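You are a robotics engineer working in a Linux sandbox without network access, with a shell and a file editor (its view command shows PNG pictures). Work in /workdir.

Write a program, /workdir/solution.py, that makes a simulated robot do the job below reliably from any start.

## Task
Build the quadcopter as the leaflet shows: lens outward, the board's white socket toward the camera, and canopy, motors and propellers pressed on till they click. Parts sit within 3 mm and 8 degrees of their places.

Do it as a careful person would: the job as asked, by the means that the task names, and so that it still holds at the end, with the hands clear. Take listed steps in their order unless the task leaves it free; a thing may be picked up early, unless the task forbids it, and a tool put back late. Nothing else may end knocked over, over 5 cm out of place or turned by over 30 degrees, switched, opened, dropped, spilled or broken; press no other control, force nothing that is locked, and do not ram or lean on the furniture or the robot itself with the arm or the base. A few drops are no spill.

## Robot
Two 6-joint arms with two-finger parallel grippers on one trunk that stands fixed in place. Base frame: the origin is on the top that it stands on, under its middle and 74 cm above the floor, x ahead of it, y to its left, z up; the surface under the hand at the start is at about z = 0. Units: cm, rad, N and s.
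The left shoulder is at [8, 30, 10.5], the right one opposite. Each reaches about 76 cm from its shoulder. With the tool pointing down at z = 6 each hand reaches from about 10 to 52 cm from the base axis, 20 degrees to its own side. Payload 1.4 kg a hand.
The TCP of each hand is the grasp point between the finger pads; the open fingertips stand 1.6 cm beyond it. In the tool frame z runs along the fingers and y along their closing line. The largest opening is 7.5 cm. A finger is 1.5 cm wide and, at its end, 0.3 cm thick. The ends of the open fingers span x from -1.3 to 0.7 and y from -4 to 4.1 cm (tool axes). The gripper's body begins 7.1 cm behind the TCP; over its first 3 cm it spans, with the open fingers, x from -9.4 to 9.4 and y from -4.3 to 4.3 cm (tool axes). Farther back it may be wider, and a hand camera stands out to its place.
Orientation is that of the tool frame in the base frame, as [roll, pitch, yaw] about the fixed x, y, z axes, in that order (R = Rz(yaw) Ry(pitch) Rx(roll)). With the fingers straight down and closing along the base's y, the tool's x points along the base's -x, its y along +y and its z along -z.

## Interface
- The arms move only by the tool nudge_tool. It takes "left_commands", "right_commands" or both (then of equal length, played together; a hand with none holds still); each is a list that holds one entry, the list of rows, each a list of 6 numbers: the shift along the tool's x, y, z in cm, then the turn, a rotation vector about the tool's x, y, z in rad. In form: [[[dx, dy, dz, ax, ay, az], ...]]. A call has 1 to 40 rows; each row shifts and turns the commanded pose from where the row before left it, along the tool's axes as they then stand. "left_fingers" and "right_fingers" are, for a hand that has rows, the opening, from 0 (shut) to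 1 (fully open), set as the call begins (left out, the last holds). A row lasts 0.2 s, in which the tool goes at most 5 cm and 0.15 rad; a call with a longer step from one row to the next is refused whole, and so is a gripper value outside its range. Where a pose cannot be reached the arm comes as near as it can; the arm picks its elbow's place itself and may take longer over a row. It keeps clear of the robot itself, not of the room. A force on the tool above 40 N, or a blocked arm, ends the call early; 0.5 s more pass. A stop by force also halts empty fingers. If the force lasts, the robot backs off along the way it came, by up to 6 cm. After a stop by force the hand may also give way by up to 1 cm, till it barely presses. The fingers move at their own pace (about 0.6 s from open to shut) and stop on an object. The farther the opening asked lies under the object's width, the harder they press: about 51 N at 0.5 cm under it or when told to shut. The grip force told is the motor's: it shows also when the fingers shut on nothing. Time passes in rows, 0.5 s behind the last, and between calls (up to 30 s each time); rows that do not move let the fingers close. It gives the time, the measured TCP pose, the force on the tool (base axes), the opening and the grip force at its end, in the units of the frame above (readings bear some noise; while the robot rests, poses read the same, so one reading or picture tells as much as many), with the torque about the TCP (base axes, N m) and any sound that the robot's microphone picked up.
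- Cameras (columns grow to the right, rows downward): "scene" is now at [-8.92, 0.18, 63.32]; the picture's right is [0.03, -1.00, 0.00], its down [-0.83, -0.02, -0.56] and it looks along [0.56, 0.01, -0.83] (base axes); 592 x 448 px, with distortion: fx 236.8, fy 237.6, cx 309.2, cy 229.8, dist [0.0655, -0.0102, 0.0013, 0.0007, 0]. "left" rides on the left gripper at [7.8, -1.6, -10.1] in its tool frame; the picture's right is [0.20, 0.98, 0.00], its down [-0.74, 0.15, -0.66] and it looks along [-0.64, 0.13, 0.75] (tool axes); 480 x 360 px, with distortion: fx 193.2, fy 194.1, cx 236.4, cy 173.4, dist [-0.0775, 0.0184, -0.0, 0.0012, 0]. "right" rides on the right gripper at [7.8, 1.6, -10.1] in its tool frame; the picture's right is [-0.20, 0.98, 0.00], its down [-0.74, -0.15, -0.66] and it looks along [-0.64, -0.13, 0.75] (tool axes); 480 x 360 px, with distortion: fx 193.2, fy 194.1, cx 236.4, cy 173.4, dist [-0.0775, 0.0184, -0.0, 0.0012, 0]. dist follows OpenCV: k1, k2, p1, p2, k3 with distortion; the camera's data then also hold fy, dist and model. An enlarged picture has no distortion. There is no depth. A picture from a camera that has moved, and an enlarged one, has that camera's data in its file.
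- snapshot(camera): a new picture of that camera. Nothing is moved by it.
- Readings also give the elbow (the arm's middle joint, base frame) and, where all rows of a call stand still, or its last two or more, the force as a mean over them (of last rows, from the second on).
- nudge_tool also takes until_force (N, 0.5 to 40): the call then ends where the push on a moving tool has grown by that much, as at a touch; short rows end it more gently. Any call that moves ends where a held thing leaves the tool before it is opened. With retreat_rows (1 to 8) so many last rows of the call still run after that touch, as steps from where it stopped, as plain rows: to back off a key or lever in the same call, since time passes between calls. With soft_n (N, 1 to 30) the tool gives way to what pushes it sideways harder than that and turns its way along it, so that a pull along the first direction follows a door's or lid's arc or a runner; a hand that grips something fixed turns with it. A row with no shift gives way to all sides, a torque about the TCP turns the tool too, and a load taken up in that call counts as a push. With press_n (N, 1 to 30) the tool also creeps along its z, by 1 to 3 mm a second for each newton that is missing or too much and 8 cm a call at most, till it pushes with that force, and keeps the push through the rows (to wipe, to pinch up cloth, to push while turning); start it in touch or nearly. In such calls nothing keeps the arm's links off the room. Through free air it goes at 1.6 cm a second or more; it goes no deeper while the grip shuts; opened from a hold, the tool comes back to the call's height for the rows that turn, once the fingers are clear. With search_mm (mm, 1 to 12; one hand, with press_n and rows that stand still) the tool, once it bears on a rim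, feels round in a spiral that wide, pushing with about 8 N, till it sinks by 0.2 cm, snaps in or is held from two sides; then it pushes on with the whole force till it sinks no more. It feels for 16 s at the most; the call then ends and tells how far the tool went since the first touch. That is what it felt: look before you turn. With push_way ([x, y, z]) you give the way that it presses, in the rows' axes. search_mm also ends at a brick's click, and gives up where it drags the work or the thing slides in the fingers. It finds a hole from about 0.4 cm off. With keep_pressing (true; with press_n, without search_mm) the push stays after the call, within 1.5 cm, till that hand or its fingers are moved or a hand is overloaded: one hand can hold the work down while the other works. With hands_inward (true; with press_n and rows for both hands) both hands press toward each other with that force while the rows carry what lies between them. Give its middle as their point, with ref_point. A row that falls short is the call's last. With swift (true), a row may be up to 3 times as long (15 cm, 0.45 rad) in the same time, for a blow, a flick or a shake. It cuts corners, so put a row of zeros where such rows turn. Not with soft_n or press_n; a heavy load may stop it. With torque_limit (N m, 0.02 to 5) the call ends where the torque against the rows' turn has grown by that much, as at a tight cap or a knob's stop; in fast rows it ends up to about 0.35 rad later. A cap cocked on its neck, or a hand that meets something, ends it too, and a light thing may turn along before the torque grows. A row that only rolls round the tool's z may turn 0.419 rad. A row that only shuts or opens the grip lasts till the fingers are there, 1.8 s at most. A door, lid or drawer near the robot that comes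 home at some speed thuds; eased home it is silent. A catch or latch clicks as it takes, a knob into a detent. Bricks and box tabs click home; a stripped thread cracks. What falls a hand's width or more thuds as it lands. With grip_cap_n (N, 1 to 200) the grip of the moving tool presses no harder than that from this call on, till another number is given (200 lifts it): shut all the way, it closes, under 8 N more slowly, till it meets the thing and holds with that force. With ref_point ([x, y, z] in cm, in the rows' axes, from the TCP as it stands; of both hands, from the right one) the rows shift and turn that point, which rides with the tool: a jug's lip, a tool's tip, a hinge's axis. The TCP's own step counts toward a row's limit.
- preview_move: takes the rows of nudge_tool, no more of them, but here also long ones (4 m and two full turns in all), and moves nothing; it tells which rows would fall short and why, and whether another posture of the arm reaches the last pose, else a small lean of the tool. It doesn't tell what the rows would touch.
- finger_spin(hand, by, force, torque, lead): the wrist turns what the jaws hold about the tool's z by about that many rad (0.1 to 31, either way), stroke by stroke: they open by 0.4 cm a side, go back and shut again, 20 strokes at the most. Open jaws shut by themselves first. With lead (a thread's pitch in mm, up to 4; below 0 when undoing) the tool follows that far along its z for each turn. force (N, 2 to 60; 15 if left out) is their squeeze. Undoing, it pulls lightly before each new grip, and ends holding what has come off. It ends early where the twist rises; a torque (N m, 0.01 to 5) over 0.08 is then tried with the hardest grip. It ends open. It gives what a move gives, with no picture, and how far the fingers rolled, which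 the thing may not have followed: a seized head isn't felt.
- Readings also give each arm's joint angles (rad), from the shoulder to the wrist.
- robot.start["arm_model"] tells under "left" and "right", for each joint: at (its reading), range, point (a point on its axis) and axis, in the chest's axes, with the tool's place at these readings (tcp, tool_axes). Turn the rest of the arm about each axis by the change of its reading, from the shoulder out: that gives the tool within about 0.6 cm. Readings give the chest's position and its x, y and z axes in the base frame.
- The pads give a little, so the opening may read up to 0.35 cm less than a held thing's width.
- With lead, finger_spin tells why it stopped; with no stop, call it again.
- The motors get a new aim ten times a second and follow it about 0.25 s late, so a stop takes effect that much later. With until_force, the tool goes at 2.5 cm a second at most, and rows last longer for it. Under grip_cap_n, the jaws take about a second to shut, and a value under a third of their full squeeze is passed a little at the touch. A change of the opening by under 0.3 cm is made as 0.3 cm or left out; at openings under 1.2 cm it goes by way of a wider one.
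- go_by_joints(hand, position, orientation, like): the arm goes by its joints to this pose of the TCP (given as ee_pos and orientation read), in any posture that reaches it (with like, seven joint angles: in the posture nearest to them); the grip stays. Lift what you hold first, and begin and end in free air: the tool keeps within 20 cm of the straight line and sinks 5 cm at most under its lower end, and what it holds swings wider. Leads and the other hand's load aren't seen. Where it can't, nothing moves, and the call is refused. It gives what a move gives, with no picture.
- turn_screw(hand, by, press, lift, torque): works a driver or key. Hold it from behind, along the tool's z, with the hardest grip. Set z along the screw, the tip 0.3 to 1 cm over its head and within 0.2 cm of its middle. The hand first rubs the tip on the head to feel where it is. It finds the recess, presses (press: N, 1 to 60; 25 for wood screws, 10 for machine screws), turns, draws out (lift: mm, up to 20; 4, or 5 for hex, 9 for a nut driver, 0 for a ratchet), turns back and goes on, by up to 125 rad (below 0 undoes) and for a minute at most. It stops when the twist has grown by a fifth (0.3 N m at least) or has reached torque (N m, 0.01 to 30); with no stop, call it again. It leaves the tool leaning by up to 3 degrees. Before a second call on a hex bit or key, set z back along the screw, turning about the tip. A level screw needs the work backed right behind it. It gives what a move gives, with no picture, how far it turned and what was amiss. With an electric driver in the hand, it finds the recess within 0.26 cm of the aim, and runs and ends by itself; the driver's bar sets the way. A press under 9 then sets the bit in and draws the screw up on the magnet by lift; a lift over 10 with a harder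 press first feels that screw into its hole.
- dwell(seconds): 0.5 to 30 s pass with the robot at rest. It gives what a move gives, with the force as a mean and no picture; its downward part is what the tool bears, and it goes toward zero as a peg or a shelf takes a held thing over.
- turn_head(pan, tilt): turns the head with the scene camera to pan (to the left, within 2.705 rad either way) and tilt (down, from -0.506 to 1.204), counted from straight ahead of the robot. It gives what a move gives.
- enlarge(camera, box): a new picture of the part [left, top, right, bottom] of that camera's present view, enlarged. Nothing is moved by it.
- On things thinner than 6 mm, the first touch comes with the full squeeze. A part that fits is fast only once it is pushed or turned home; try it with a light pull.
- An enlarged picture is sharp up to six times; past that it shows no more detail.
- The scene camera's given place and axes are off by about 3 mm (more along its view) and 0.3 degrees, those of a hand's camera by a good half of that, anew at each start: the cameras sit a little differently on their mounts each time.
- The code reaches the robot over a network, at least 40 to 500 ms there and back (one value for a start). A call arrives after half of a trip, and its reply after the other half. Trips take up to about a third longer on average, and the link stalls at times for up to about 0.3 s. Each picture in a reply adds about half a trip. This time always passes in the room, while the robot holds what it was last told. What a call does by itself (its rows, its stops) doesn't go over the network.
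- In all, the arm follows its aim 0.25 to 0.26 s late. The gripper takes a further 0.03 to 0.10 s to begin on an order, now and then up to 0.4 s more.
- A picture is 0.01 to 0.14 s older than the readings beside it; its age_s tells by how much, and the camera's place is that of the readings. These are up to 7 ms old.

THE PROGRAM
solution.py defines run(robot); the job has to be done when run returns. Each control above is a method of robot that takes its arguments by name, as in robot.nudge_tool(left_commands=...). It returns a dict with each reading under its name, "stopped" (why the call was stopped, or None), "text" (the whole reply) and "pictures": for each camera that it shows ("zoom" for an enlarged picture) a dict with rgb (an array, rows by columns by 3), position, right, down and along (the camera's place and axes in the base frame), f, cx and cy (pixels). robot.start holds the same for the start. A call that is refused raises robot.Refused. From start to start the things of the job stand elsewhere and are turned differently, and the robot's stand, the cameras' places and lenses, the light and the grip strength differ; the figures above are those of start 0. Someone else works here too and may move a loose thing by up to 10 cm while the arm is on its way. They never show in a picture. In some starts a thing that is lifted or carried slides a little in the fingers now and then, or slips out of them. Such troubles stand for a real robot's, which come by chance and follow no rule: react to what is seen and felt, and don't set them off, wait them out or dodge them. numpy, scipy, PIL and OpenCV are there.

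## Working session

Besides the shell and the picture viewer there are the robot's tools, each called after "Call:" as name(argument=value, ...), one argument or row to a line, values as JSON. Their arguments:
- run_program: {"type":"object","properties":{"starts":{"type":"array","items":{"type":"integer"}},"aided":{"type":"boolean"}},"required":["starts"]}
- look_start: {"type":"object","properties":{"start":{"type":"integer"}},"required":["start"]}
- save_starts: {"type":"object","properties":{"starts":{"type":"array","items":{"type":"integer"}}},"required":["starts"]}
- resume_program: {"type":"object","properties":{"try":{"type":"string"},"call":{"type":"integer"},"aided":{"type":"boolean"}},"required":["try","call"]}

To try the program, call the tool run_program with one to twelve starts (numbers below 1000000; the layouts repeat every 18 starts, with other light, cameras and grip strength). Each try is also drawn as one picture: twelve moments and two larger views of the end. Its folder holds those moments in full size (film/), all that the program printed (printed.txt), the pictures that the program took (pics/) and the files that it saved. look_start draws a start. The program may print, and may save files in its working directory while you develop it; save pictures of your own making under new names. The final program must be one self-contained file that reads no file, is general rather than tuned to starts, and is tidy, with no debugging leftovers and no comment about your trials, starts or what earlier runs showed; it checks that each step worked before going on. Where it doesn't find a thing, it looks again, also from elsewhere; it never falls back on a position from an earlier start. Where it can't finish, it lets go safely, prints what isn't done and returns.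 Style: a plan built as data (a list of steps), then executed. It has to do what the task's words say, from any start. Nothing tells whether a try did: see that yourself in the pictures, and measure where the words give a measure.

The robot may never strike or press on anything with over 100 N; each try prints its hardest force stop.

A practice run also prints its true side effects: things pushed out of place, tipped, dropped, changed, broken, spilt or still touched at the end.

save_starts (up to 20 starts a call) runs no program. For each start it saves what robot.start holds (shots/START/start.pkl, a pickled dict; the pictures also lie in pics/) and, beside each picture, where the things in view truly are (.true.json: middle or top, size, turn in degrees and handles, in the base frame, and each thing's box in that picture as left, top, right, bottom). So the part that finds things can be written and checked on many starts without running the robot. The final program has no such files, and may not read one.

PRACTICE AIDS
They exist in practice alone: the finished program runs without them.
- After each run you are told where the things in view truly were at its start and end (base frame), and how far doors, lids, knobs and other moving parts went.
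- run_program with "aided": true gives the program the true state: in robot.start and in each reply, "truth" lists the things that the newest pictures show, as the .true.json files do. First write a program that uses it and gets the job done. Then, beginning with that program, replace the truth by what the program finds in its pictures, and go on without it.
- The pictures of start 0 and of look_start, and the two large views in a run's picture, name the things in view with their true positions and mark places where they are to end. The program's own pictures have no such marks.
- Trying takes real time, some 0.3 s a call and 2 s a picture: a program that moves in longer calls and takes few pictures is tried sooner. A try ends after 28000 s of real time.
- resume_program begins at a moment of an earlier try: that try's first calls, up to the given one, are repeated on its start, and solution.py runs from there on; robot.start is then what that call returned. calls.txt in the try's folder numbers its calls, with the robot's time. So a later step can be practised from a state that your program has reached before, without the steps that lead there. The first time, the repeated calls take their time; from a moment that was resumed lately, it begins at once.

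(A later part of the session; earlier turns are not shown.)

```bash
cd /workdir; cat src/e_planning.py src/g_skills.py
```

```text
# ---------------------------------------------------------------- things, and ways to take and move them

class Thing:
    """Something on the bench. A part that is built in has a seat: its pose in the frame."""

    def __init__(self, kind, place, shape=None):
        self.kind, self.place, self.shape, self.seat = kind, place, shape or SHAPES[kind], None

    @property
    def middle(self):
        return apply(self.place, self.shape.middle)

    @property
    def body(self):
        return self.shape, self.place


# holds: the tool's yaw in the part, the point between the pads, the part's width there, and a cost.
# turns: how many turns about z leave the part the same. mouth: how high over its seat it first meets the frame.
# clear: how high over its seat it is free to swing.
Kind = namedtuple("Kind", "holds turns mouth clear clicks")
ACROSS_X, ACROSS_Y = PI / 2, 0.0
PROPELLER = Kind([(ACROSS_Y, (0, 0, 0.85), 1.5, 0)], 2, 0.85, 1.9, True)
KINDS = {
    "battery": Kind([(ACROSS_X, (0, -0.4, 1.15), 2.47, 0), (ACROSS_Y, (0, 0, 1.15), 5.5, 3)], 2, 0.55, 3.0, False),
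    "board": Kind([(k * ACROSS_X, (0, 0, 1.0), 1.78, 0) for k in (-1, 1)]
                  + [(k * PI, (0, 0, 1.0), 1.58, 0.2) for k in (0, 1)], 1, 0.6, 1.7, False),
    "canopy": Kind([(ACROSS_X, (0, 0, 1.3), 5.0, 0)], 4, 1.45, 2.5, True),
    "camera": Kind([(k * ACROSS_X, (0, 0, z), 1.9, cost) for k in (-1, 1) for z, cost in ((1.75, 0), (1.3, 0.5))]
                   + [(k * PI, (0, -0.5, 1.5), 2.61, 9) for k in (0, 1)], 1, 0.85, 1.9, False),
    "motor": Kind([(ACROSS_Y, (0, 0, 1.8), 1.8, 0), (ACROSS_Y, (0, 0, 1.2), 1.8, 0.3)], 24, 1.0, 2.1, True),
    "orange": PROPELLER, "blue": PROPELLER}
PAD = np.array([0.03, 0, 1.05])  # the middle of the pads' round ends, in the tool's axes
HOVER, GAP_TO_TAKE, GAP_TO_LEAVE = 4.0, 0.8, 0.35

Grasp = namedtuple("Grasp", "tool width cost")
Move = namedtuple("Move", "cost arm grasp start end rest")  # the part's poses when taken, let go and at rest


@lru_cache(maxsize=None)
def grasps_of(kind):
    return [Grasp(pose(point, down(yaw) @ rot_y(lean)) @ pose(-PAD), width, cost)
            for yaw, point, width, cost in KINDS[kind].holds for lean in np.radians(np.arange(-180, 180, 6))]


def twins(kind, place):
    turns = KINDS[kind].turns
    return [place @ pose(turn=rot_z(2 * PI * k / turns)) for k in range(turns)]


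def lattice(xs, ys, zs, pitch):
    axes = [np.linspace(a, b, int((b - a) / pitch) + 2) for a, b in (xs, ys, zs)]
    points = np.stack(np.meshgrid(*axes), -1).reshape(-1, 3)
    return points[((points == points.min(0)) | (points == points.max(0))).any(1)]


@lru_cache(maxsize=64)
def hand_points(sign, opening):
    """Points all over a hand, in the tool's axes."""
    cuts = np.array(FINGER_CUTS)[::-1]
    levels = np.r_[np.arange(1.6, -1.5, -0.3), np.arange(-2, -6.1, -1.0)]
    front, rear, pad, back = (np.interp(levels, cuts[:, 0], column) for column in cuts.T[1:])
    fingers = [np.c_[front + share * (rear - front), s * (opening / 2 + y), levels]
               for s in (-1, 1) for y in (pad, back) for share in (0, 0.5, 1)]
    return np.vstack(fingers + [lattice((-9.4, 0.7), both(4.3), (-10.1, -7.1), 1.6),
                                lattice((-8, -0.8), both(3.6), (-27, -10.1), 4),
                                lattice((6.5, 10.2), (-1.6 * sign - 2, -1.6 * sign + 2), (-13, -9.3), 2)])


def distance_to(points, things, enough):
    for thing in things:
        near = points[np.linalg.norm(points - thing.middle, axis=1) < thing.shape.radius + enough]
        if len(near):
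            enough = thing.shape.distance(apply(inv(thing.place), near), enough)
    return enough


def clearance(points, things, enough):
    """How near points come to the bench or a thing on it, if nearer than enough."""
    return distance_to(points, things, min(enough, float(points[:, 2].min())))


def lean_of(tool):
    return PI - tilt_of(tool)


def levelled(turn):
    """A part's attitude, set right so that the axis that is nearest to upright stands upright."""
    axis = np.argmax(np.abs(turn[2]))
    return turn_onto(turn[:, axis] * np.sign(turn[2, axis]), UP) @ turn


def is_upright(place):
    return tilt_of(place) < 0.7


def lifted(arm, joints, height, inward):
    """Joints for the same tool turn at a height at least, and as much nearer to the shoulder as that needs."""
    tool = arm.tool_at(joints)
    home = np.r_[unit(shoulder(arm.sign)[:2] - tool[:2, 3]), 0]
    for way in np.arange(inward, inward + 30, 1.5):
        joints = arm.joints_for(pose(way * home + max(height - tool[2, 3], 0) * UP) @ tool)
        if room(joints) > 0.02:
            break
    return np.clip(joints, LOWEST, HIGHEST)


def route(arm, end, things, pace):
    """Joints along a way through free air, for the hand and what it holds."""
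    points = hand_points(arm.sign, round(arm.width, 1))
    if arm.load:
        points = np.vstack([points, apply(arm.grip, arm.load.shape.outer)])
    things = [thing for thing in things if thing is not arm.load]

    def free(joints):
        cloud = apply(arm.tool_at(joints), points)
        return min(distance_to(cloud, things, 2.0), cloud[:, 2].min() - 1.8)

    start = arm.joints
    first, last = (min(free(joints) - 0.2, 1.7) for joints in (start, end))
    for inward, height in itertools.product((0, 6, 14), (0, 7, 9.5, 13, 18, 26)):
        marks = [start, lifted(arm, start, height, inward), lifted(arm, end, height, inward), end]
        legs = list(zip(marks, marks[1:]))
        if all(free(joints) > needed for leg, needed in zip(legs, (first, 1.7, last)) for joints in arm.arc(*leg, 1.2)):
            return [joints for a, b in legs if norm(a - b) > 1e-4 for joints in arm.arc(a, b, pace)] or [end]
    raise Trouble(f"there is no free way for the {arm.side} arm")


def reach_cost(arm, tool, lean_price):
    """What speaks against working at a pose as far as the arm alone goes; infinite where it cannot."""
    if tool[2, 2] > -0.7 or abs(tool[2, 1]) > 0.42:
        return np.inf
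    if min(arm.sign * tool[1, 3], arm.sign * apply(tool, -HAND)[1]) < -19:  # the other arm is parked there
        return np.inf
    spare = min(room(arm.joints_for(tool)), room(arm.joints_for(raised(tool, HOVER))) + 0.03)
    if spare < 0.05:
        return np.inf
    return (lean_price * lean_of(tool) ** 2 + 12 * tool[2, 1] ** 2 + 6 * max(0.25 - spare, 0)
            + norm(tool[:2, 3] - shoulder(arm.sign)[:2]) / 50)


def crowding_cost(arm, tool, width, gap, things, wanted):
    """What speaks against a pose as far as the things round the hand go; infinite where it would touch one."""
    shut, opened = (hand_points(arm.sign, round(min(w, 7.5), 1)) for w in (width, width + 2 * gap))
    tips = np.tile(shut[:, 2] > -1.5, 5)
    points = np.vstack([apply(tool, shut)] + [apply(raised(tool, height), opened) for height in (0, 1, 2.2, HOVER)])
    far = clearance(points[~tips], things, 1.5)
    near = clearance(points[tips], things, wanted) if far > 0.5 else 0
    return 3 * (1 - near / wanted) + 2 * (1.5 - far) if near > 0.08 else np.inf


def cheapest(options, further_cost, limit=np.inf, enough=8):
    """The best of some (cost, ...) once a further cost, dear to work out, is added; None if there is none."""
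    best = None
    for option in sorted(options, key=cost_of):
        if option[0] >= limit or not enough:
            break
        total = option[0] + further_cost(*option[1:])
        enough -= total < np.inf
        if total < limit:
            limit, best = total, (total, *option[1:])
    return best


def cost_of(option):
    return option[0] if option else np.inf


class Planner:
    """Finds the next move that brings a part nearer to one of some seats: into it, or to a free spot."""

    def __init__(self, arms, part, seats, things):
        self.arms, self.part, self.seats = arms, part, seats
        self.things = [thing for thing in things if thing is not part]
        self.grasps, self.prospects = grasps_of(part.kind), {}
        self.seatings = [(found[0] + grasp.cost, arm, grasp, found[1])
                         for arm in arms for grasp in self.grasps if lean_of(grasp.tool) < 0.6 for seat in seats
                         if (found := self.best_twin(arm, grasp, seat, GAP_TO_LEAVE, 0.3, 8.0))]

    def next_move(self):
        place = self.part.place
        if not is_upright(place):
            return self.set_down(place, turning=True) or self.set_down(place)
        move = self.direct(place)
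        return self.set_down(place, limit=cost_of(move) - 2.5) or move

    def best_twin(self, arm, grasp, place, gap, wanted, lean_price):
        def crowding(twin):
            return crowding_cost(arm, twin @ grasp.tool, grasp.width, gap, self.things, wanted)

        return cheapest([(reach_cost(arm, twin @ grasp.tool, lean_price), twin)
                         for twin in twins(self.part.kind, place)], crowding)

    def taking(self, arm, grasp, place):
        return self.best_twin(arm, grasp, place, GAP_TO_TAKE, 0.5, 1.0)

    def direct(self, place):
        best = cheapest(self.seatings, lambda arm, grasp, seat: cost_of(self.taking(arm, grasp, place)), enough=30)
        if not best:
            return None
        cost, arm, grasp, seat = best
        return Move(cost, arm, grasp, self.taking(arm, grasp, place)[1], seat, None)

    def spots(self):
        """Free places on the bench between the arms, the roomiest and nearest first."""
        radius = np.linalg.norm(self.part.shape.corners[:, :2], axis=1).max()
        rated = []
        for x, y in itertools.product(np.arange(14, 46, 2.0), np.arange(-34, 35, 2.0)):
            free = distance_to(np.array([[x, y, 0.5], [x, y, 1.4]]), self.things, radius + 5) - radius
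            way = norm(self.part.middle[:2] - (x, y)) + norm(self.seats[0][:2, 3] - (x, y))
            rated.append((way / 40 + 0.5 * (5 - free) if free > 1.5 else np.inf, x, y))
        chosen = []
        for cost, x, y in sorted(rated):
            if cost < np.inf and all(np.hypot(x - a, y - b) > 5 for _, a, b in chosen):
                chosen.append((cost, x, y))
        return chosen

    @staticmethod
    def attitudes(grasp, start, turning):
        """(cost, attitude when let go, attitude at rest). A part that is let go at a slant settles on its face."""
        turn = levelled(start[:3, :3])
        if not turning:
            return [(0.0, turn, turn)]
        axis = turn @ grasp.tool[:3, 1]
        senses = [s for s in (-1, 1) if (rot(s * PI / 2 * axis) @ turn)[2, 2] > turn[2, 2] + 0.5]
        options = [(12 * slant ** 2, rot(s * (PI / 2 - slant) * axis) @ turn, rot(s * PI / 2 * axis) @ turn)
                   for s in senses for slant in (0.1, 0.2, 0.3, 0.4)]
        return [option for option in options if (option[1] @ grasp.tool[:3, :3])[2, 2] < -0.7]

    def takings(self, place, turning):
        return sorted(((found[0] + grasp.cost + slant_cost, arm, grasp, found[1], turn, rest)
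                       for arm in self.arms for grasp in self.grasps if (found := self.taking(arm, grasp, place))
                       for slant_cost, turn, rest in self.attitudes(grasp, found[1], turning)), key=cost_of)

    def on_bench(self, x, y, turn):
        corners = (self.part.shape.corners - self.part.shape.middle) @ turn.T
        return pose((x, y, -corners[:, 2].min()), turn) @ pose(-self.part.shape.middle)

    def prospect(self, rest):
        """What the next move from a pose of rest would cost."""
        key = min(tuple(twin.round(1).ravel()) for twin in twins(self.part.kind, rest))
        if key not in self.prospects:
            self.prospects[key] = (cost_of(self.direct(rest)) if is_upright(rest)
                                   else min(map(cost_of, self.takings(rest, True)), default=np.inf))
        return self.prospects[key]

    def set_down(self, place, turning=False, limit=np.inf):
        """The best move to a free spot, with or without a quarter turn toward upright, if it costs under limit."""
        def landing(arm, grasp, start, end, rest):
            cost = crowding_cost(arm, end @ grasp.tool, grasp.width, GAP_TO_LEAVE, self.things, 0.5)
            return cost if cost == np.inf else cost + min(self.prospect(rest), 20 if turning else np.inf)

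        if limit < 7:
            return None
        takings, best, finds = self.takings(place, turning), None, 0
        takings = [option for arm in self.arms for option in [o for o in takings if o[1] is arm][:8]]
        for spot_cost, x, y in self.spots():
            options = []
            for (cost, arm, grasp, start, turn, rest), yaw in itertools.product(takings, np.arange(12) * PI / 6):
                end = self.on_bench(x, y, rot_z(yaw) @ turn)
                options.append((cost + spot_cost + reach_cost(arm, end @ grasp.tool, 1.0),
                                arm, grasp, start, end, self.on_bench(x, y, rot_z(yaw) @ rest)))
            if found := cheapest(options, landing, limit):
                best, limit = Move(*found), found[0]
            finds += limit < 22
            if finds == 5:
                break
        return best
# ---------------------------------------------------------------- taking, setting down and building in

GRIP, FIRM_GRIP = 35, 40  # N
SEEN = ("frame", "rest", "plank", *KINDS)


def doubt_in_hand(tool, place, spreads):
    """The covariance of a held part's pose, from its spreads along the tool's axes and about the pads."""
    carry = np.kron(np.eye(2), tool[:3, :3])
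    carry[:3, 3:] = np.cross(tool[:3, :3].T, place[:3, 3] - apply(tool, PAD)).T
    return carry @ np.diag(np.square(spreads)) @ carry.T


class Hands:
    """What the two arms can do with the things on the bench."""

    def __init__(self, robot):
        self.robot = robot
        self.arms = [Arm(robot, side, robot.start["pictures"][side]) for side in SIDES]
        self.things, self.frame = [Thing("robot", pose())], None

    def others(self, thing):
        """What may hide a part of a thing."""
        return [other.body for other in self.things if other is not thing and other.kind in SEEN
                and norm(other.middle - thing.middle) < other.shape.radius + thing.shape.radius + 3]

    def put_frame(self, place):
        self.frame.place = place
        for thing in self.things:
            if thing.seat is not None:
                thing.place = place @ thing.seat

    def park(self, arm):
        joints = PARKED
        if np.abs(arm.joints - joints).max() > 0.1:
            arm.follow(route(arm, joints, self.things, 4.5))

    def travel(self, arm, tool, **options):
        self.park(self.arms[arm is self.arms[0]])
        arm.follow(route(arm, arm.joints_for(tool), self.things, 3.0 if arm.load else 4.5), **options)
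        if arm.load:
            arm.load.place = arm.tool @ arm.grip

    # looking

    def find(self, arm, thing, span, doubt):
        """Fits a thing that lies within span of where it is thought to be."""
        others, shape = self.others(thing), thing.shape
        wide = arm.look(thing.middle, 2 * (shape.radius + span))
        start, _ = slide_onto(wide, shape, thing.place, span, others)
        fit = fit_edges([wide], shape, start, doubt, others, (18, 9, 4), thing.place)
        log('find', thing.kind, fit, thing.place, wide, shape, others)
        if fit.match < 0.45 or fit.seen < 30:
            raise Trouble(f"the {thing.kind} is not where it was")
        return fit.pose

    def refit(self, pictures, thing, doubt, reaches=(16, 8, 4)):
        others = self.others(thing)
        fit = fit_edges(pictures, thing.shape, thing.place, doubt, others, reaches)
        log('refit', thing.kind, fit, thing.place, pictures[0], thing.shape, others)
        if fit.match < 0.4 or fit.seen < 30:
            raise Trouble(f"the {thing.kind} is not where it should be")
        return fit.pose

    def calibrate(self, arm):
        """Learns the errors of an arm's readings from the frame, and its camera's seat from its own fingers."""
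        true = self.frame.place
        outward = np.arctan2(*(true[:2, 3] - shoulder(arm.sign)[:2])[::-1])
        for k, (height, roll, lean) in enumerate(((13, 0, 0), (9, 1.1, 0.15), (9, -1.1, -0.15))):
            turn = down(outward + roll) @ rot_y(lean)
            view = lifted(arm, arm.joints_for(pose(true[:3, 3] + 3 * turn[:, 0] + height * UP, turn)), height, 0)
            self.travel(arm, arm.tool_at(view), opening=7.5)
            if k == 0:
                picture, shape = arm.look(apply(arm.tool, (0, 0, -0.5)), 9), finger_shape(round(arm.width, 2), "black", 0, 6)
                picture.hidden = []
                fit = fit_edges([picture], shape, arm.tool, np.array([0.2] * 3 + [0.003] * 3))
                log('fingers', arm.side, fit, arm.tool, picture, shape, [])
                if fit.match > 0.3:
                    arm.mount = inv(fit.pose) @ picture.pose
            seen = self.find(arm, self.frame, 4.5 if k == 0 else 2.5, np.array([3, 3, 2, 0.08, 0.08, 0.1]))
            arm.learn(seen, true, [0.12, 0.12, 0.08, 0.005, 0.005, 0.008])
            log('errors', np.degrees(arm.errors[:6]), arm.errors[6:])

    def fit_load(self, arm, picture, spreads):
        arm.load.place = arm.tool @ arm.grip
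        return self.refit([picture], arm.load, doubt_in_hand(arm.tool, arm.load.place, spreads))

    def check_load(self, arm, picture):
        """Makes sure that the part is still held, and notes it if it has slid."""
        part = arm.load
        if arm.width < arm.held_width - 0.3:
            raise Trouble(f"the {part.kind} slipped out of the fingers")
        place = self.fit_load(arm, picture, [0.15, 0.05, 0.15, 0.015, 0.1, 0.02])
        before, after = (picture.project(apply(t, part.shape.outer)) for t in (part.place, place))
        slid = np.linalg.norm(after - before, axis=1).mean() / picture.scale(part.middle)
        log('slid', slid)
        if slid > 0.04:
            part.place, arm.grip = place, inv(arm.tool) @ place

    def look_at_load(self, arm):
        return arm.look(apply(arm.tool @ arm.grip, arm.load.shape.middle), 2 * arm.load.shape.radius + 1.5)

    # handling

    def take(self, move, part):
        arm, grasp, part.place = move.arm, move.grasp, move.start
        slant = 0.15 if part.kind in ("orange", "blue") else 0.015
        self.travel(arm, raised(part.place @ grasp.tool, HOVER), opening=grasp.width + 2 * GAP_TO_TAKE)
        part.place = self.find(arm, part, 1.5, np.array([1, 1, 0.3, slant, slant, 0.2]))
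        height = 0.9
        for _ in range(5):
            arm.glide(raised(part.place @ grasp.tool, height))
            picture = arm.look(part.middle, 2 * part.shape.radius + 1.5)
            part.place = self.refit([picture], part, np.array([0.3, 0.3, 0.2, slant, slant, 0.05]))
            miss = step_between(arm.tool, part.place @ grasp.tool)
            log('miss', miss[:3], np.degrees(miss[3:]))
            if norm(miss[:2]) < 0.2 and abs(miss[2]) < 0.12:
                break
            height = 0
        arm.shut(GRIP)
        if abs(arm.width - grasp.width + 0.1) > 0.4:
            raise Trouble(f"the fingers did not close on the {part.kind}")
        arm.load, arm.grip, arm.held_width = part, inv(arm.tool) @ part.place, arm.width
        arm.grip[1, 3] -= apply(arm.grip, apply(grasp.tool, PAD))[1]
        arm.rise(HOVER)
        picture = self.look_at_load(arm)
        arm.grip = inv(arm.tool) @ self.fit_load(arm, picture, [0.04, 0.1, 0.03, 0.015, 0.007, 0.1])
        self.check_load(arm, picture)
        log('grip', step_between(inv(grasp.tool), arm.grip))

    def let_go(self, arm):
        arm.open(arm.held_width + 2 * GAP_TO_LEAVE + 0.1)
        arm.load = None
        arm.rise(HOVER)

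    def set_down(self, move, part):
        arm = move.arm
        self.travel(arm, raised(move.end @ inv(arm.grip), HOVER))
        self.check_load(arm, self.look_at_load(arm))
        arm.glide(raised(move.end @ inv(arm.grip), 0.5))
        arm.send([STILL] * 10, press_n=4, push_way=[float(v) for v in -arm.tool[2, :3]])
        log('landed', step_between(move.end, arm.tool @ arm.grip))
        self.look_at_load(arm)
        self.let_go(arm)
        part.place = move.rest
        part.place = self.find(arm, part, 1.5, np.array([1, 1, 0.3, 0.015, 0.015, 0.2]))

    def aim(self, arm, seat):
        """The tool's pose with its load in a seat, as its camera sees them both now."""
        picture = arm.look(apply(self.frame.place, seat[:3, 3] * 0.75), 11)
        self.check_load(arm, picture)
        self.put_frame(self.refit([picture], self.frame, np.array([0.3, 0.3, 0.1, 0.004, 0.004, 0.03]), (12, 6, 3)))
        return self.frame.place @ seat @ inv(arm.grip)

    def build_in(self, move, part):
        arm, kind, seat = move.arm, KINDS[part.kind], inv(self.frame.place) @ move.end
        self.travel(arm, raised(move.end @ inv(arm.grip), HOVER))
        self.put_frame(self.find(arm, self.frame, 1.5, np.array([1, 1, 0.4, 0.02, 0.02, 0.05])))
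        goal, level = self.aim(arm, seat), kind.mouth + 0.3
        for height, allowed in ((kind.clear, 0.2), (level, 0.04)):
            for _ in range(7):
                arm.come_down(raised(goal, height), max(kind.clear - height, 0.6))
                goal = self.aim(arm, seat)
                miss = step_between(arm.tool @ arm.grip, raised(self.frame.place @ seat, height))
                log('miss', miss[:3], np.degrees(miss[3:]))
                if norm(miss[:2]) + abs(miss[5]) * part.shape.radius / 2 < allowed:
                    break
        for k in range(int(level / 0.3) + 4):
            arm.rise(-0.3)
            self.aim(arm, seat)
            miss = step_between(self.frame.place @ seat, part.place)
            log('sinking', miss[:3], np.degrees(miss[3:]))
        if kind.clicks:
            for force in (10, 20, 30):
                arm.send([STILL] * 10, press_n=force, push_way=[float(v) for v in -arm.tool[2, :3]], grip_cap_n=FIRM_GRIP)
                self.aim(arm, seat)
                miss = step_between(self.frame.place @ seat, part.place)
                log('pressed', force, miss[:3], np.degrees(miss[3:]))
        self.let_go(arm)
        self.put_frame(self.find(arm, self.frame, 1.0, np.array([1, 1, 0.4, 0.02, 0.02, 0.05])))
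        part.place = self.refit([arm.look(part.middle, 2 * part.shape.radius + 1.5)], part, np.array([0.2] * 3 + [0.05] * 3))
        miss = step_between(self.frame.place @ seat, part.place)
        log('seated', miss[:3], np.degrees(miss[3:]))
        part.seat = seat
```

```bash
cd /workdir; cat dev/harness.py dev/devtools.py dev/exp2.py dev/exp1.py dev/sf.py dev/plan_test.py solution.py; ls runs; ls shots | head -30
```

```text
import sys, os, time, traceback; sys.path.insert(0,'/workdir/dev')
import devtools as D
from devtools import *
cv2.setNumThreads(1)
LOG=open('log.txt','w'); os.makedirs('fits',exist_ok=True); ST=dict(n=0,clock=0,fits=0,t0=time.time())
def fmt(x):
    if isinstance(x,np.ndarray): return '['+' '.join('%.2f'%v for v in x.ravel())+']'
    if isinstance(x,float): return '%.2f'%x
    return str(x)
def log(*a):
    if len(a)==7 and isinstance(a[2],Fit):
        tag,kind,fit,before,pic,shape,others=a; d=step_between(before,fit.pose); k=ST['fits']=ST['fits']+1
        try:
            im=np.clip(pic.rgb*1.15,0,255).astype('u1'); l=outline(pic,shape,fit.pose,others,700)
            for (x,y),w in zip(l.pixels,l.weights): im[int(round(y)),int(round(x))]=(255,255,0) if w>.5 else (255,80,255)
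            cv2.imwrite('fits/%04d.jpg'%k,im[:,:,::-1],[1,92])
            pickle.dump(dict(call=getattr(pic,'call',ST['n']),pose=pic.pose,kind=kind,before=before,fit=fit.pose,width=ST.get('width'),tool=pic.hidden[0][1] if pic.hidden else None,others=[(next((n for n,s in SHAPES.items() if s is o[0]),None),o[1]) for o in others]),open('fits/%04d.pkl'%k,'wb'))
        except Exception as e: print('draw',e,file=LOG)
        a=('  #%d'%k,tag,kind,'m%.2f n%d'%(fit.match,fit.seen),d[:3],np.degrees(d[3:]))
    print(*map(fmt,a),file=LOG,flush=True)
D.log=log
class Proxy:
    def __init__(s,r): s.r=r; s.start=r.start; s.Refused=r.Refused; s.truth=r.start.get('truth'); s.seen=set(r.start)|{h+" joints allow a turn about the tool's z of" for h in SIDES}
    def __getattr__(s,name):
        def f(**k):
            r=getattr(s.r,name)(**k); ST['n']+=1; ST['clock']=r.get('clock',ST['clock'])
            if r.get('truth'): s.truth=r['truth']
            if name not in('enlarge','snapshot'):
                h='left' if 'left_commands' in k else 'right'; ST['width']=r[h+'_width']
                extra={x:r[x] for x in r if x not in s.seen and x not in('truth','text') and 'mean force' not in x}
                opts={x:(round(v,2) if isinstance(v,float) else v) for x,v in k.items() if 'commands' not in x and x!='push_way'}
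                print('%d t%.0f %s%d %s -> %s F%s w%.2f g%.0f %s %s'%(ST['n'],ST['clock'],h[0].upper(),len(k.get(h+'_commands',[[]])[0]),opts or '',fmt(np.array(r[h+'_ee_pos'])),' '.join('%.0f'%v for v in r[h+'_wrist_force']),r[h+'_width'],r[h+'_finger_force'],r.get('stopped') or '',extra or ''),file=LOG,flush=True)
            return r
        return f
def dump(h,extra=None):
    st=dict(things=[(t.kind,t.place,t.seat) for t in h.things],arms=[(a.errors,a.doubt,a.mount) for a in h.arms],lens=[{k:v for k,v in a.lens.items()} for a in h.arms],extra=extra)
    pickle.dump(st,open('state_%d.pkl'%ST['n'],'wb')); log('STATE',ST['n'])
def restore(robot,path,cls):
    st=pickle.load(open(path,'rb')); robot.start=dict(robot.start); robot.start['pictures']=dict(robot.start.get('pictures') or {},left=st['lens'][0],right=st['lens'][1])
    ST['n']=int(path.split('_')[-1][:-4])
    h=cls(robot); h.things=[]
    for k,p,s in st['things']:
        t=Thing(k,p); t.seat=s; h.things.append(t)
    h.frame=[t for t in h.things if t.kind=='frame'][0]
    for a,(e,d,m) in zip(h.arms,st['arms']): a.errors,a.doubt,a.mount=e,d,m
    return h
SEATS=[('battery',pose((0,0,1.5))),('board',pose((0,0,3.46))),('canopy',pose((0,0,3.19))),('camera',pose((0,POCKET,1.5)))]+[('motor',pose((sx*CUP,sy*CUP,1.5))) for sx,sy in CORNERS]+[('orange' if sx==sy else 'blue',pose((sx*CUP,sy*CUP,3.7))) for sx,sy in CORNERS]
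def aided(robot,steps,state=None):
    robot=Proxy(robot)
    try:
        if state: h=restore(robot,state,Hands)
        else:
            h=Hands(robot)
            for a in h.arms: h.park(a)
            r=robot.snapshot(camera='scene')
            h.things+=[Thing(k,T) for k,T in map(truth_pose,robot.truth) if k]; h.frame=[t for t in h.things if t.kind=='frame'][0]
            for a in h.arms: h.calibrate(a)
        for i in steps:
            dump(h); kind,seat=SEATS[i]; log('=====',kind)
            c=[t for t in h.things if t.kind==kind and t.seat is None]
            p=min(c,key=lambda t:norm(t.middle-apply(h.frame.place,seat[:3,3])))
            while p.seat is None:
                m=Planner(h.arms,p,[h.frame.place@seat],h.things).next_move()
                log('MOVE',m.arm.side,m.rest is not None,np.degrees(lean_of(m.start@m.grasp.tool)),np.degrees(lean_of(m.end@m.grasp.tool)),m.cost)
                h.take(m,p)
                (h.build_in if m.rest is None else h.set_down)(m,p)
        dump(h)
    except Exception:
        log(traceback.format_exc()); print(traceback.format_exc()[-600:])
    print('calls',ST['n'],'clock',ST['clock'],'wall',time.time()-ST['t0'])
import glob, pickle, json, sys
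def loadsrc(ns, upto='z'):
    for f in sorted(glob.glob('/workdir/src/*.py')):
        if f.split('/')[-1][0]<=upto: exec(compile(open(f).read(),f,'exec'),ns)
loadsrc(globals())
from show import grid, load
np.set_printoptions(precision=3,suppress=True,linewidth=170)
def draw(pic,items,k=1,gain=1.3,cols=((255,255,0),(255,0,255),(0,255,0),(255,255,255))):
    im=np.clip(pic.rgb*gain,0,255).astype('u1')
    if k!=1: im=cv2.resize(im,None,fx=k,fy=k,interpolation=cv2.INTER_CUBIC)
    for i,(sh,T) in enumerate(items):
        l=outline(pic,sh,T,[x for j,x in enumerate(items) if j!=i],count=900)
        for (x,y),w in zip((l.pixels+0.5)*k-0.5,l.weights):
            im[int(round(y)),int(round(x))]=cols[i%4] if w>0.5 else (255,80,80)
    return im
def filepic(path):
    j=json.load(open(path.replace('.png','.json'))); j['rgb']=cv2.imread(path)[:,:,::-1].copy(); return j
def fitparams(build,params,free,groups,iters=4,reach=(6,4,3,3),verbose=True,sig=0.3,doubt=(1,1,1,.1,.1,.1)):
    """groups: list of [pictures, pose, others]; joint fit of poses and params"""
    P=dict(params)
    for it in range(iters):
        keys=set(G[4] if len(G)>4 else None for G in groups); B_=lambda Q:{k:(build(Q) if k is None else build(Q,k)) for k in keys}
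        SH=B_(P); n=len(free); H=np.eye(n)/sig**2; g=-np.array([P[k]-params[k] for k in free])/sig**2
        SH2=[]
        for k in free:
            Q=dict(P);Q[k]+=0.004;SH2.append(B_(Q))
        for G in groups:
            key=G[4] if len(G)>4 else None; sh=SH[key]; sh2=[x[key] for x in SH2]
            pics,T=G[0],G[1]; oth=G[2] if len(G)>2 else ()
            f=fit_edges(pics,sh,T,np.array(G[3] if len(G)>3 else doubt),oth,reaches=(reach[it],),count=900);G[1]=T=f.pose
            Js=[];ws=[];rs=[]
            for p in pics:
                l=outline(p,sh,T,oth,900)
                if not len(l.points): continue
                off,st=edge_candidates(p,l,reach[it])
                v=st*np.exp(-0.5*(off/(reach[it]/2.2))**2);su=v.sum(1)
                loc=apply(inv(T),l.points)
                # which edge each point lies on
                A=sh.ends[:,0];B=sh.ends[:,1]-A
                t=np.clip(np.einsum('nek,ek->ne',loc[:,None]-A,B)/(B*B).sum(1),0,1)
                e=np.linalg.norm(A+t[...,None]*B-loc[:,None],axis=2).argmin(1); t=t[np.arange(len(e)),e]
                Jp=np.zeros((len(e),n))
                for i,s2 in enumerate(sh2):
                    d=np.zeros((len(e),3))
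                    for o in np.unique(sh.owner[e]):
                        m=sh.owner[e]==o; c=s2.solids[o].corners
                        for end,wt in((0,1-t[m]),(1,t[m])):
                            X=sh.ends[e[m],end]; d[m]+=wt[:,None]*(c[np.linalg.norm(X[:,None]-c,axis=2).argmin(1)]-X)
                    Jp[:,i]=((p.project(apply(T,loc+d))-l.pixels)*l.normals).sum(1)/0.004
                Js.append(np.c_[slopes(p,l,T[:3,3]),Jp]);ws.append(l.weights*su/(su+.15));rs.append((v*off).sum(1)/(su+1e-9))
            J=np.vstack(Js);w=np.concatenate(ws);r=np.concatenate(rs)
            A=J.T@(J*w[:,None]);b=J.T@(w*r);A[:6,:6]+=np.diag(1/np.square(G[3] if len(G)>3 else doubt))
            K=A[6:,:6]@np.linalg.inv(A[:6,:6]);H+=A[6:,6:]-K@A[:6,6:];g+=b[6:]-K@b[:6]
            if verbose and it==iters-1: print('match %.2f rms %.2f'%(f.match,np.sqrt((w*r*r).sum()/w.sum())),end='; ')
        d=np.linalg.solve(H,g)
        for k,x in zip(free,d):P[k]+=x
    sd=np.sqrt(np.diag(np.linalg.inv(H)))
    if verbose: print('\n'+', '.join('%s=%.3f(%.3f)'%(k,P[k],s) for k,s in zip(free,sd)))
    return P

def toolpose(p,h):
    st=p['state']; return pose(st[h+'_ee_pos'],Rotation.from_euler('xyz',st[h+'_orientation']).as_matrix())

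NAMES={'quadcopter frame':'frame','flight battery':'battery','flight board':'board','flight camera':'camera','quadcopter motor':'motor','orange propeller':'orange','blue propeller':'blue','white canopy':'canopy','board rest':'rest','propeller board':'plank','quadcopter leaflet':'leaflet'}
def truth_pose(t):
    k=NAMES.get(t['name']); c=np.array(t['centre'],float); yaw=np.radians(t['yaw'])
    if k is None: return None,None
    if k=='motor' and t['tilt']>45:
        R=rot_z(yaw)@rot_y(PI/2); return k,pose(c-R@[0,0,1.5],R)
    if k=='leaflet': yaw+=PI/2
    z=t['foot_top_z'][0] if t['tilt']<2 else c[2]-t['size'][2]/2
    if k=='camera': c=c+rot_z(yaw)@[0,0.45,0]
    return k,pose([c[0],c[1],z],rot_z(yaw))
def truth_list(s):
    t=[]
    for h in('scene','left','right'):
        for x in json.load(open(f'/workdir/shots/{s}/pics/000_{h}.true.json'))['things']:
            if not any(y['centre']==x['centre'] and y['name']==x['name'] for y in t): t.append(x)
    return t
from harness import *
def views(h,targets,out,spec):
    for side,roll,lean,ht in spec:
        arm=h.arms[side]; c=targets[0][0]; outward=np.arctan2(*(c[:2]-shoulder(arm.sign)[:2])[::-1])
        turn=down(outward+roll)@rot_y(lean); tool=pose(c+ht*UP-0.3*ht*turn[:,0]*0,turn)
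        if room(arm.joints_for(tool))<0.02: continue
        h.travel(arm,tool,opening=7.5)
        w=arm.look(h.frame.middle,17); T,_=slide_onto(w,h.frame.shape,h.frame.place,1.2,h.others(h.frame))
        f=fit_edges([w],h.frame.shape,T,np.array([1,1,1,.03,.03,.05]),h.others(h.frame),(14,7,3,3)); log('view','frame',f,h.frame.place,w,h.frame.shape,h.others(h.frame))
        ps=[w]+[arm.look(apply(f.pose@inv(h.frame.place),c),fld) for c,fld in targets]
        out.append([dict(rgb=p.rgb.astype('u1'),f=p.f,centre=p.centre,pose=inv(f.pose)@p.pose,tool=inv(f.pose)@arm.tool,width=arm.width) for p in ps])
    pickle.dump(out,open('views.pkl','wb'))
SPEC=[(0,0,0,4),(0,1.5,0,4),(0,-1.5,0,4),(1,0,0,4),(1,1.5,0,4),(1,-1.5,0,4),(0,0.7,0.5,5),(1,-0.7,-0.4,5)]
def show_under(h,kind,tag):
    p=min([t for t in h.things if t.kind==kind and t.seat is None],key=lambda t:norm(t.middle-[25,0,0]))
    pl=Planner(h.arms,p,[h.frame.place@pose((0,0,9))],h.things)
    t=[t for t in pl.takings(p.place,False)][0]; m=Move(0,t[1],t[2],t[3],t[3],t[3]); h.take(m,p); arm=m.arm; other=h.arms[arm is h.arms[0]]
    for k in range(2):
        # point the tool at the other arm's camera
        cam=(other.tool@other.mount); target=apply(cam,[0,-4+0*k,17]); z=unit(cam[:3,3]-target+[0,0,6*k-3]); 
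        best=None
        for r in np.arange(0,2*PI,0.3):
            R=turn_onto(UP,z)@rot_z(r); T=pose(target,R); q=arm.joints_for(T)
            if best is None or room(q)>room(best): best=q
        log('room',room(best),target)
        if room(best)<0: continue
        arm.follow(route(arm,best,h.things,4)); other.look(apply(arm.tool@arm.grip,p.shape.middle),8); log('UNDER',tag,ST['n'])
    h.set_down(m,p)
def run(robot,state,what):
    robot=Proxy(robot)
    try:
        h=restore(robot,state,Hands); F=h.frame.place
        if what=='battery': views(h,[(apply(F,[0,0,2.3]),6),(apply(F,[0,POCKET,2]),4)],[],SPEC)
        if what=='camera': views(h,[(apply(F,[0,POCKET,3]),4.5),(apply(F,[0,0,4.4]),7.5)],[],SPEC)
    except Exception:
        log(traceback.format_exc()); print(traceback.format_exc()[-600:])
    print('calls',ST['n'],'clock',ST['clock'],'wall',time.time()-ST['t0'])
from harness import *
def spiral(arm,radius,n,turns,sink,yaw):
    t=arm.tool; tr=[]
    for k in range(1,n+1):
        a=2*PI*turns*k/n; r=radius*min(1,k/(0.6*n))*(k<n)
        tr.append(arm.joints_for(stepped(t,np.array([r*np.cos(a),r*np.sin(a),-sink*k/n,0,0,yaw*np.sin(1.5*a)*(k<n)]))))
    return tr
def trial(h,arm,part,seat,method,off):
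    kind=KINDS[part.kind]; level=kind.mouth+0.2; goal=h.frame.place@seat@inv(arm.grip)
    arm.come_down(raised(goal,kind.clear),0.6) if arm.tool[2,3]-goal[2,3]>kind.clear+.3 else None
    goal=h.aim(arm,seat); o=pose(h.frame.place[:3,:3]@[*off,0])
    arm.come_down(raised(o@goal,level),kind.clear-level); goal=h.aim(arm,seat)
    m0=step_between(seat,inv(h.frame.place)@part.place); f0=h.frame.place; g0=arm.grip; way=[float(v) for v in -arm.tool[2,:3]]
    if method=='A': arm.send([STILL]*3,press_n=8,search_mm=3,push_way=way); log('TEXT',[l for l in arm.reply['text'].split('\n') if 'search' in l or 'felt' in l or 'touch' in l])
    if method=='B':
        arm.follow(arm.line(arm.tool,raised(arm.tool,-0.35),0.2)); arm.follow(spiral(arm,0.3,24,3,0.3,0.015)); 
    if method=='C':
        arm.follow(arm.line(arm.tool,raised(arm.tool,-0.2),0.2)); arm.follow(spiral(arm,0.25,24,3,0,0.015),press_n=2,push_way=way)
    goal=h.aim(arm,seat); m1=step_between(seat,inv(h.frame.place)@part.place); df=step_between(f0,h.frame.place)
    log('RESULT',method,'from',m0[:3],np.degrees(m0[3:]),'to',m1[:3],np.degrees(m1[3:]),'frame',df[:3],'%.1f'%np.degrees(df[5]),'pitch in hand %.1f'%np.degrees(step_between(g0,arm.grip)[4]),'F',arm.force)
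    arm.rise(kind.clear+0.2-m1[2])
def run(robot,state,step,trials):
    robot=Proxy(robot)
    try:
        h=restore(robot,state,Hands); kind,seat=SEATS[step]
        p=min([t for t in h.things if t.kind==kind and t.seat is None],key=lambda t:norm(t.middle-apply(h.frame.place,seat[:3,3])))
        m=Planner(h.arms,p,[h.frame.place@seat],h.things).next_move(); h.take(m,p); arm=m.arm; seat=inv(h.frame.place)@m.end
        h.travel(arm,raised(m.end@inv(arm.grip),HOVER)); h.put_frame(h.find(arm,h.frame,1.5,np.array([1,1,0.4,0.02,0.02,0.05])))
        for method,off in trials: trial(h,arm,p,seat,method,off)
    except Exception:
        log(traceback.format_exc()); print(traceback.format_exc()[-600:])
    print('calls',ST['n'],'clock',ST['clock'],'wall',time.time()-ST['t0'])
import sys,glob; sys.path.insert(0,'/workdir/dev')
from show import grid
from PIL import Image
d=glob.glob(f'/workdir/runs/{int(sys.argv[1]):03d}_*')[0]
def f(i): return d+'/fits/%04d.jpg'%int(i) if i.isdigit() else glob.glob(d+'/pics/%03d_*.png'%int(i[1:]))[0]
grid([Image.open(f(i)).convert('RGB') for i in sys.argv[4:]],'/workdir/tmp/a.png',int(sys.argv[2]),sys.argv[4:],float(sys.argv[3]))
import sys; sys.path.insert(0,'/workdir/dev')
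from devtools import *
import time
SEATS=[('battery',[pose((0,0,1.5))]),('board',[pose((0,0,3.46))]),('canopy',[pose((0,0,3.19))]),('camera',[pose((0,POCKET,1.5))])]+[('motor',[pose((sx*CUP,sy*CUP,1.5))]) for sx,sy in CORNERS]+[('orange' if sx==sy else 'blue',[pose((sx*CUP,sy*CUP,3.7))]) for sx,sy in CORNERS]
class R: start={}
def mk(side):
    a=Arm(R,side,None); return a
arms=[mk('left'),mk('right')]
for s in map(int,sys.argv[1:]):
    things=[Thing(k,T) for k,T in map(truth_pose,truth_list(s)) if k]+[Thing('robot',pose())]
    fr=[t for t in things if t.kind=='frame'][0]; t0=time.time(); out=[]
    for kind,seats in SEATS:
        c=[t for t in things if t.kind==kind and t.seat is None]
        if not c: out.append(kind[:3]+' missing'); continue
        p=min(c,key=lambda t:norm(t.middle-apply(fr.place,seats[0][:3,3]))); o=kind[:3]
        for n in range(5):
            m=Planner(arms,p,[fr.place@x for x in seats],things).next_move()
            if m is None: o+=' NONE(%.0f,%.0f)'%tuple(p.middle[:2]); break
            o+=' %s%s%.0f/%.0f[%.1f]'%(m.arm.side[0].upper(),'' if m.rest is None else '~',np.degrees(lean_of(m.start@m.grasp.tool)),np.degrees(lean_of(m.end@m.grasp.tool)),m.cost)
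            p.place=m.end if m.rest is None else m.rest
            if m.rest is None: break
        p.place=fr.place@seats[0]; p.seat=seats[0]; out.append(o)
    print(s,'%.0fs'%(time.time()-t0),'; '.join(out),flush=True)
import sys; sys.path.insert(0,'/workdir/dev')
def run(robot):
    import exp2
    if robot.start['clock']<150: exp2.run(robot,'/workdir/runs/008_start1/state_78.pkl','battery')
    else: exp2.run(robot,'/workdir/runs/008_start1/state_245.pkl','camera')
002_start0
003_start5
004_start2
005_start12
006_start5
007_start1
008_start1
009_start1
010_start1
011_start1
0
1
10
11
12
13
14
15
16
17
2
3
4
5
6
7
8
9
```

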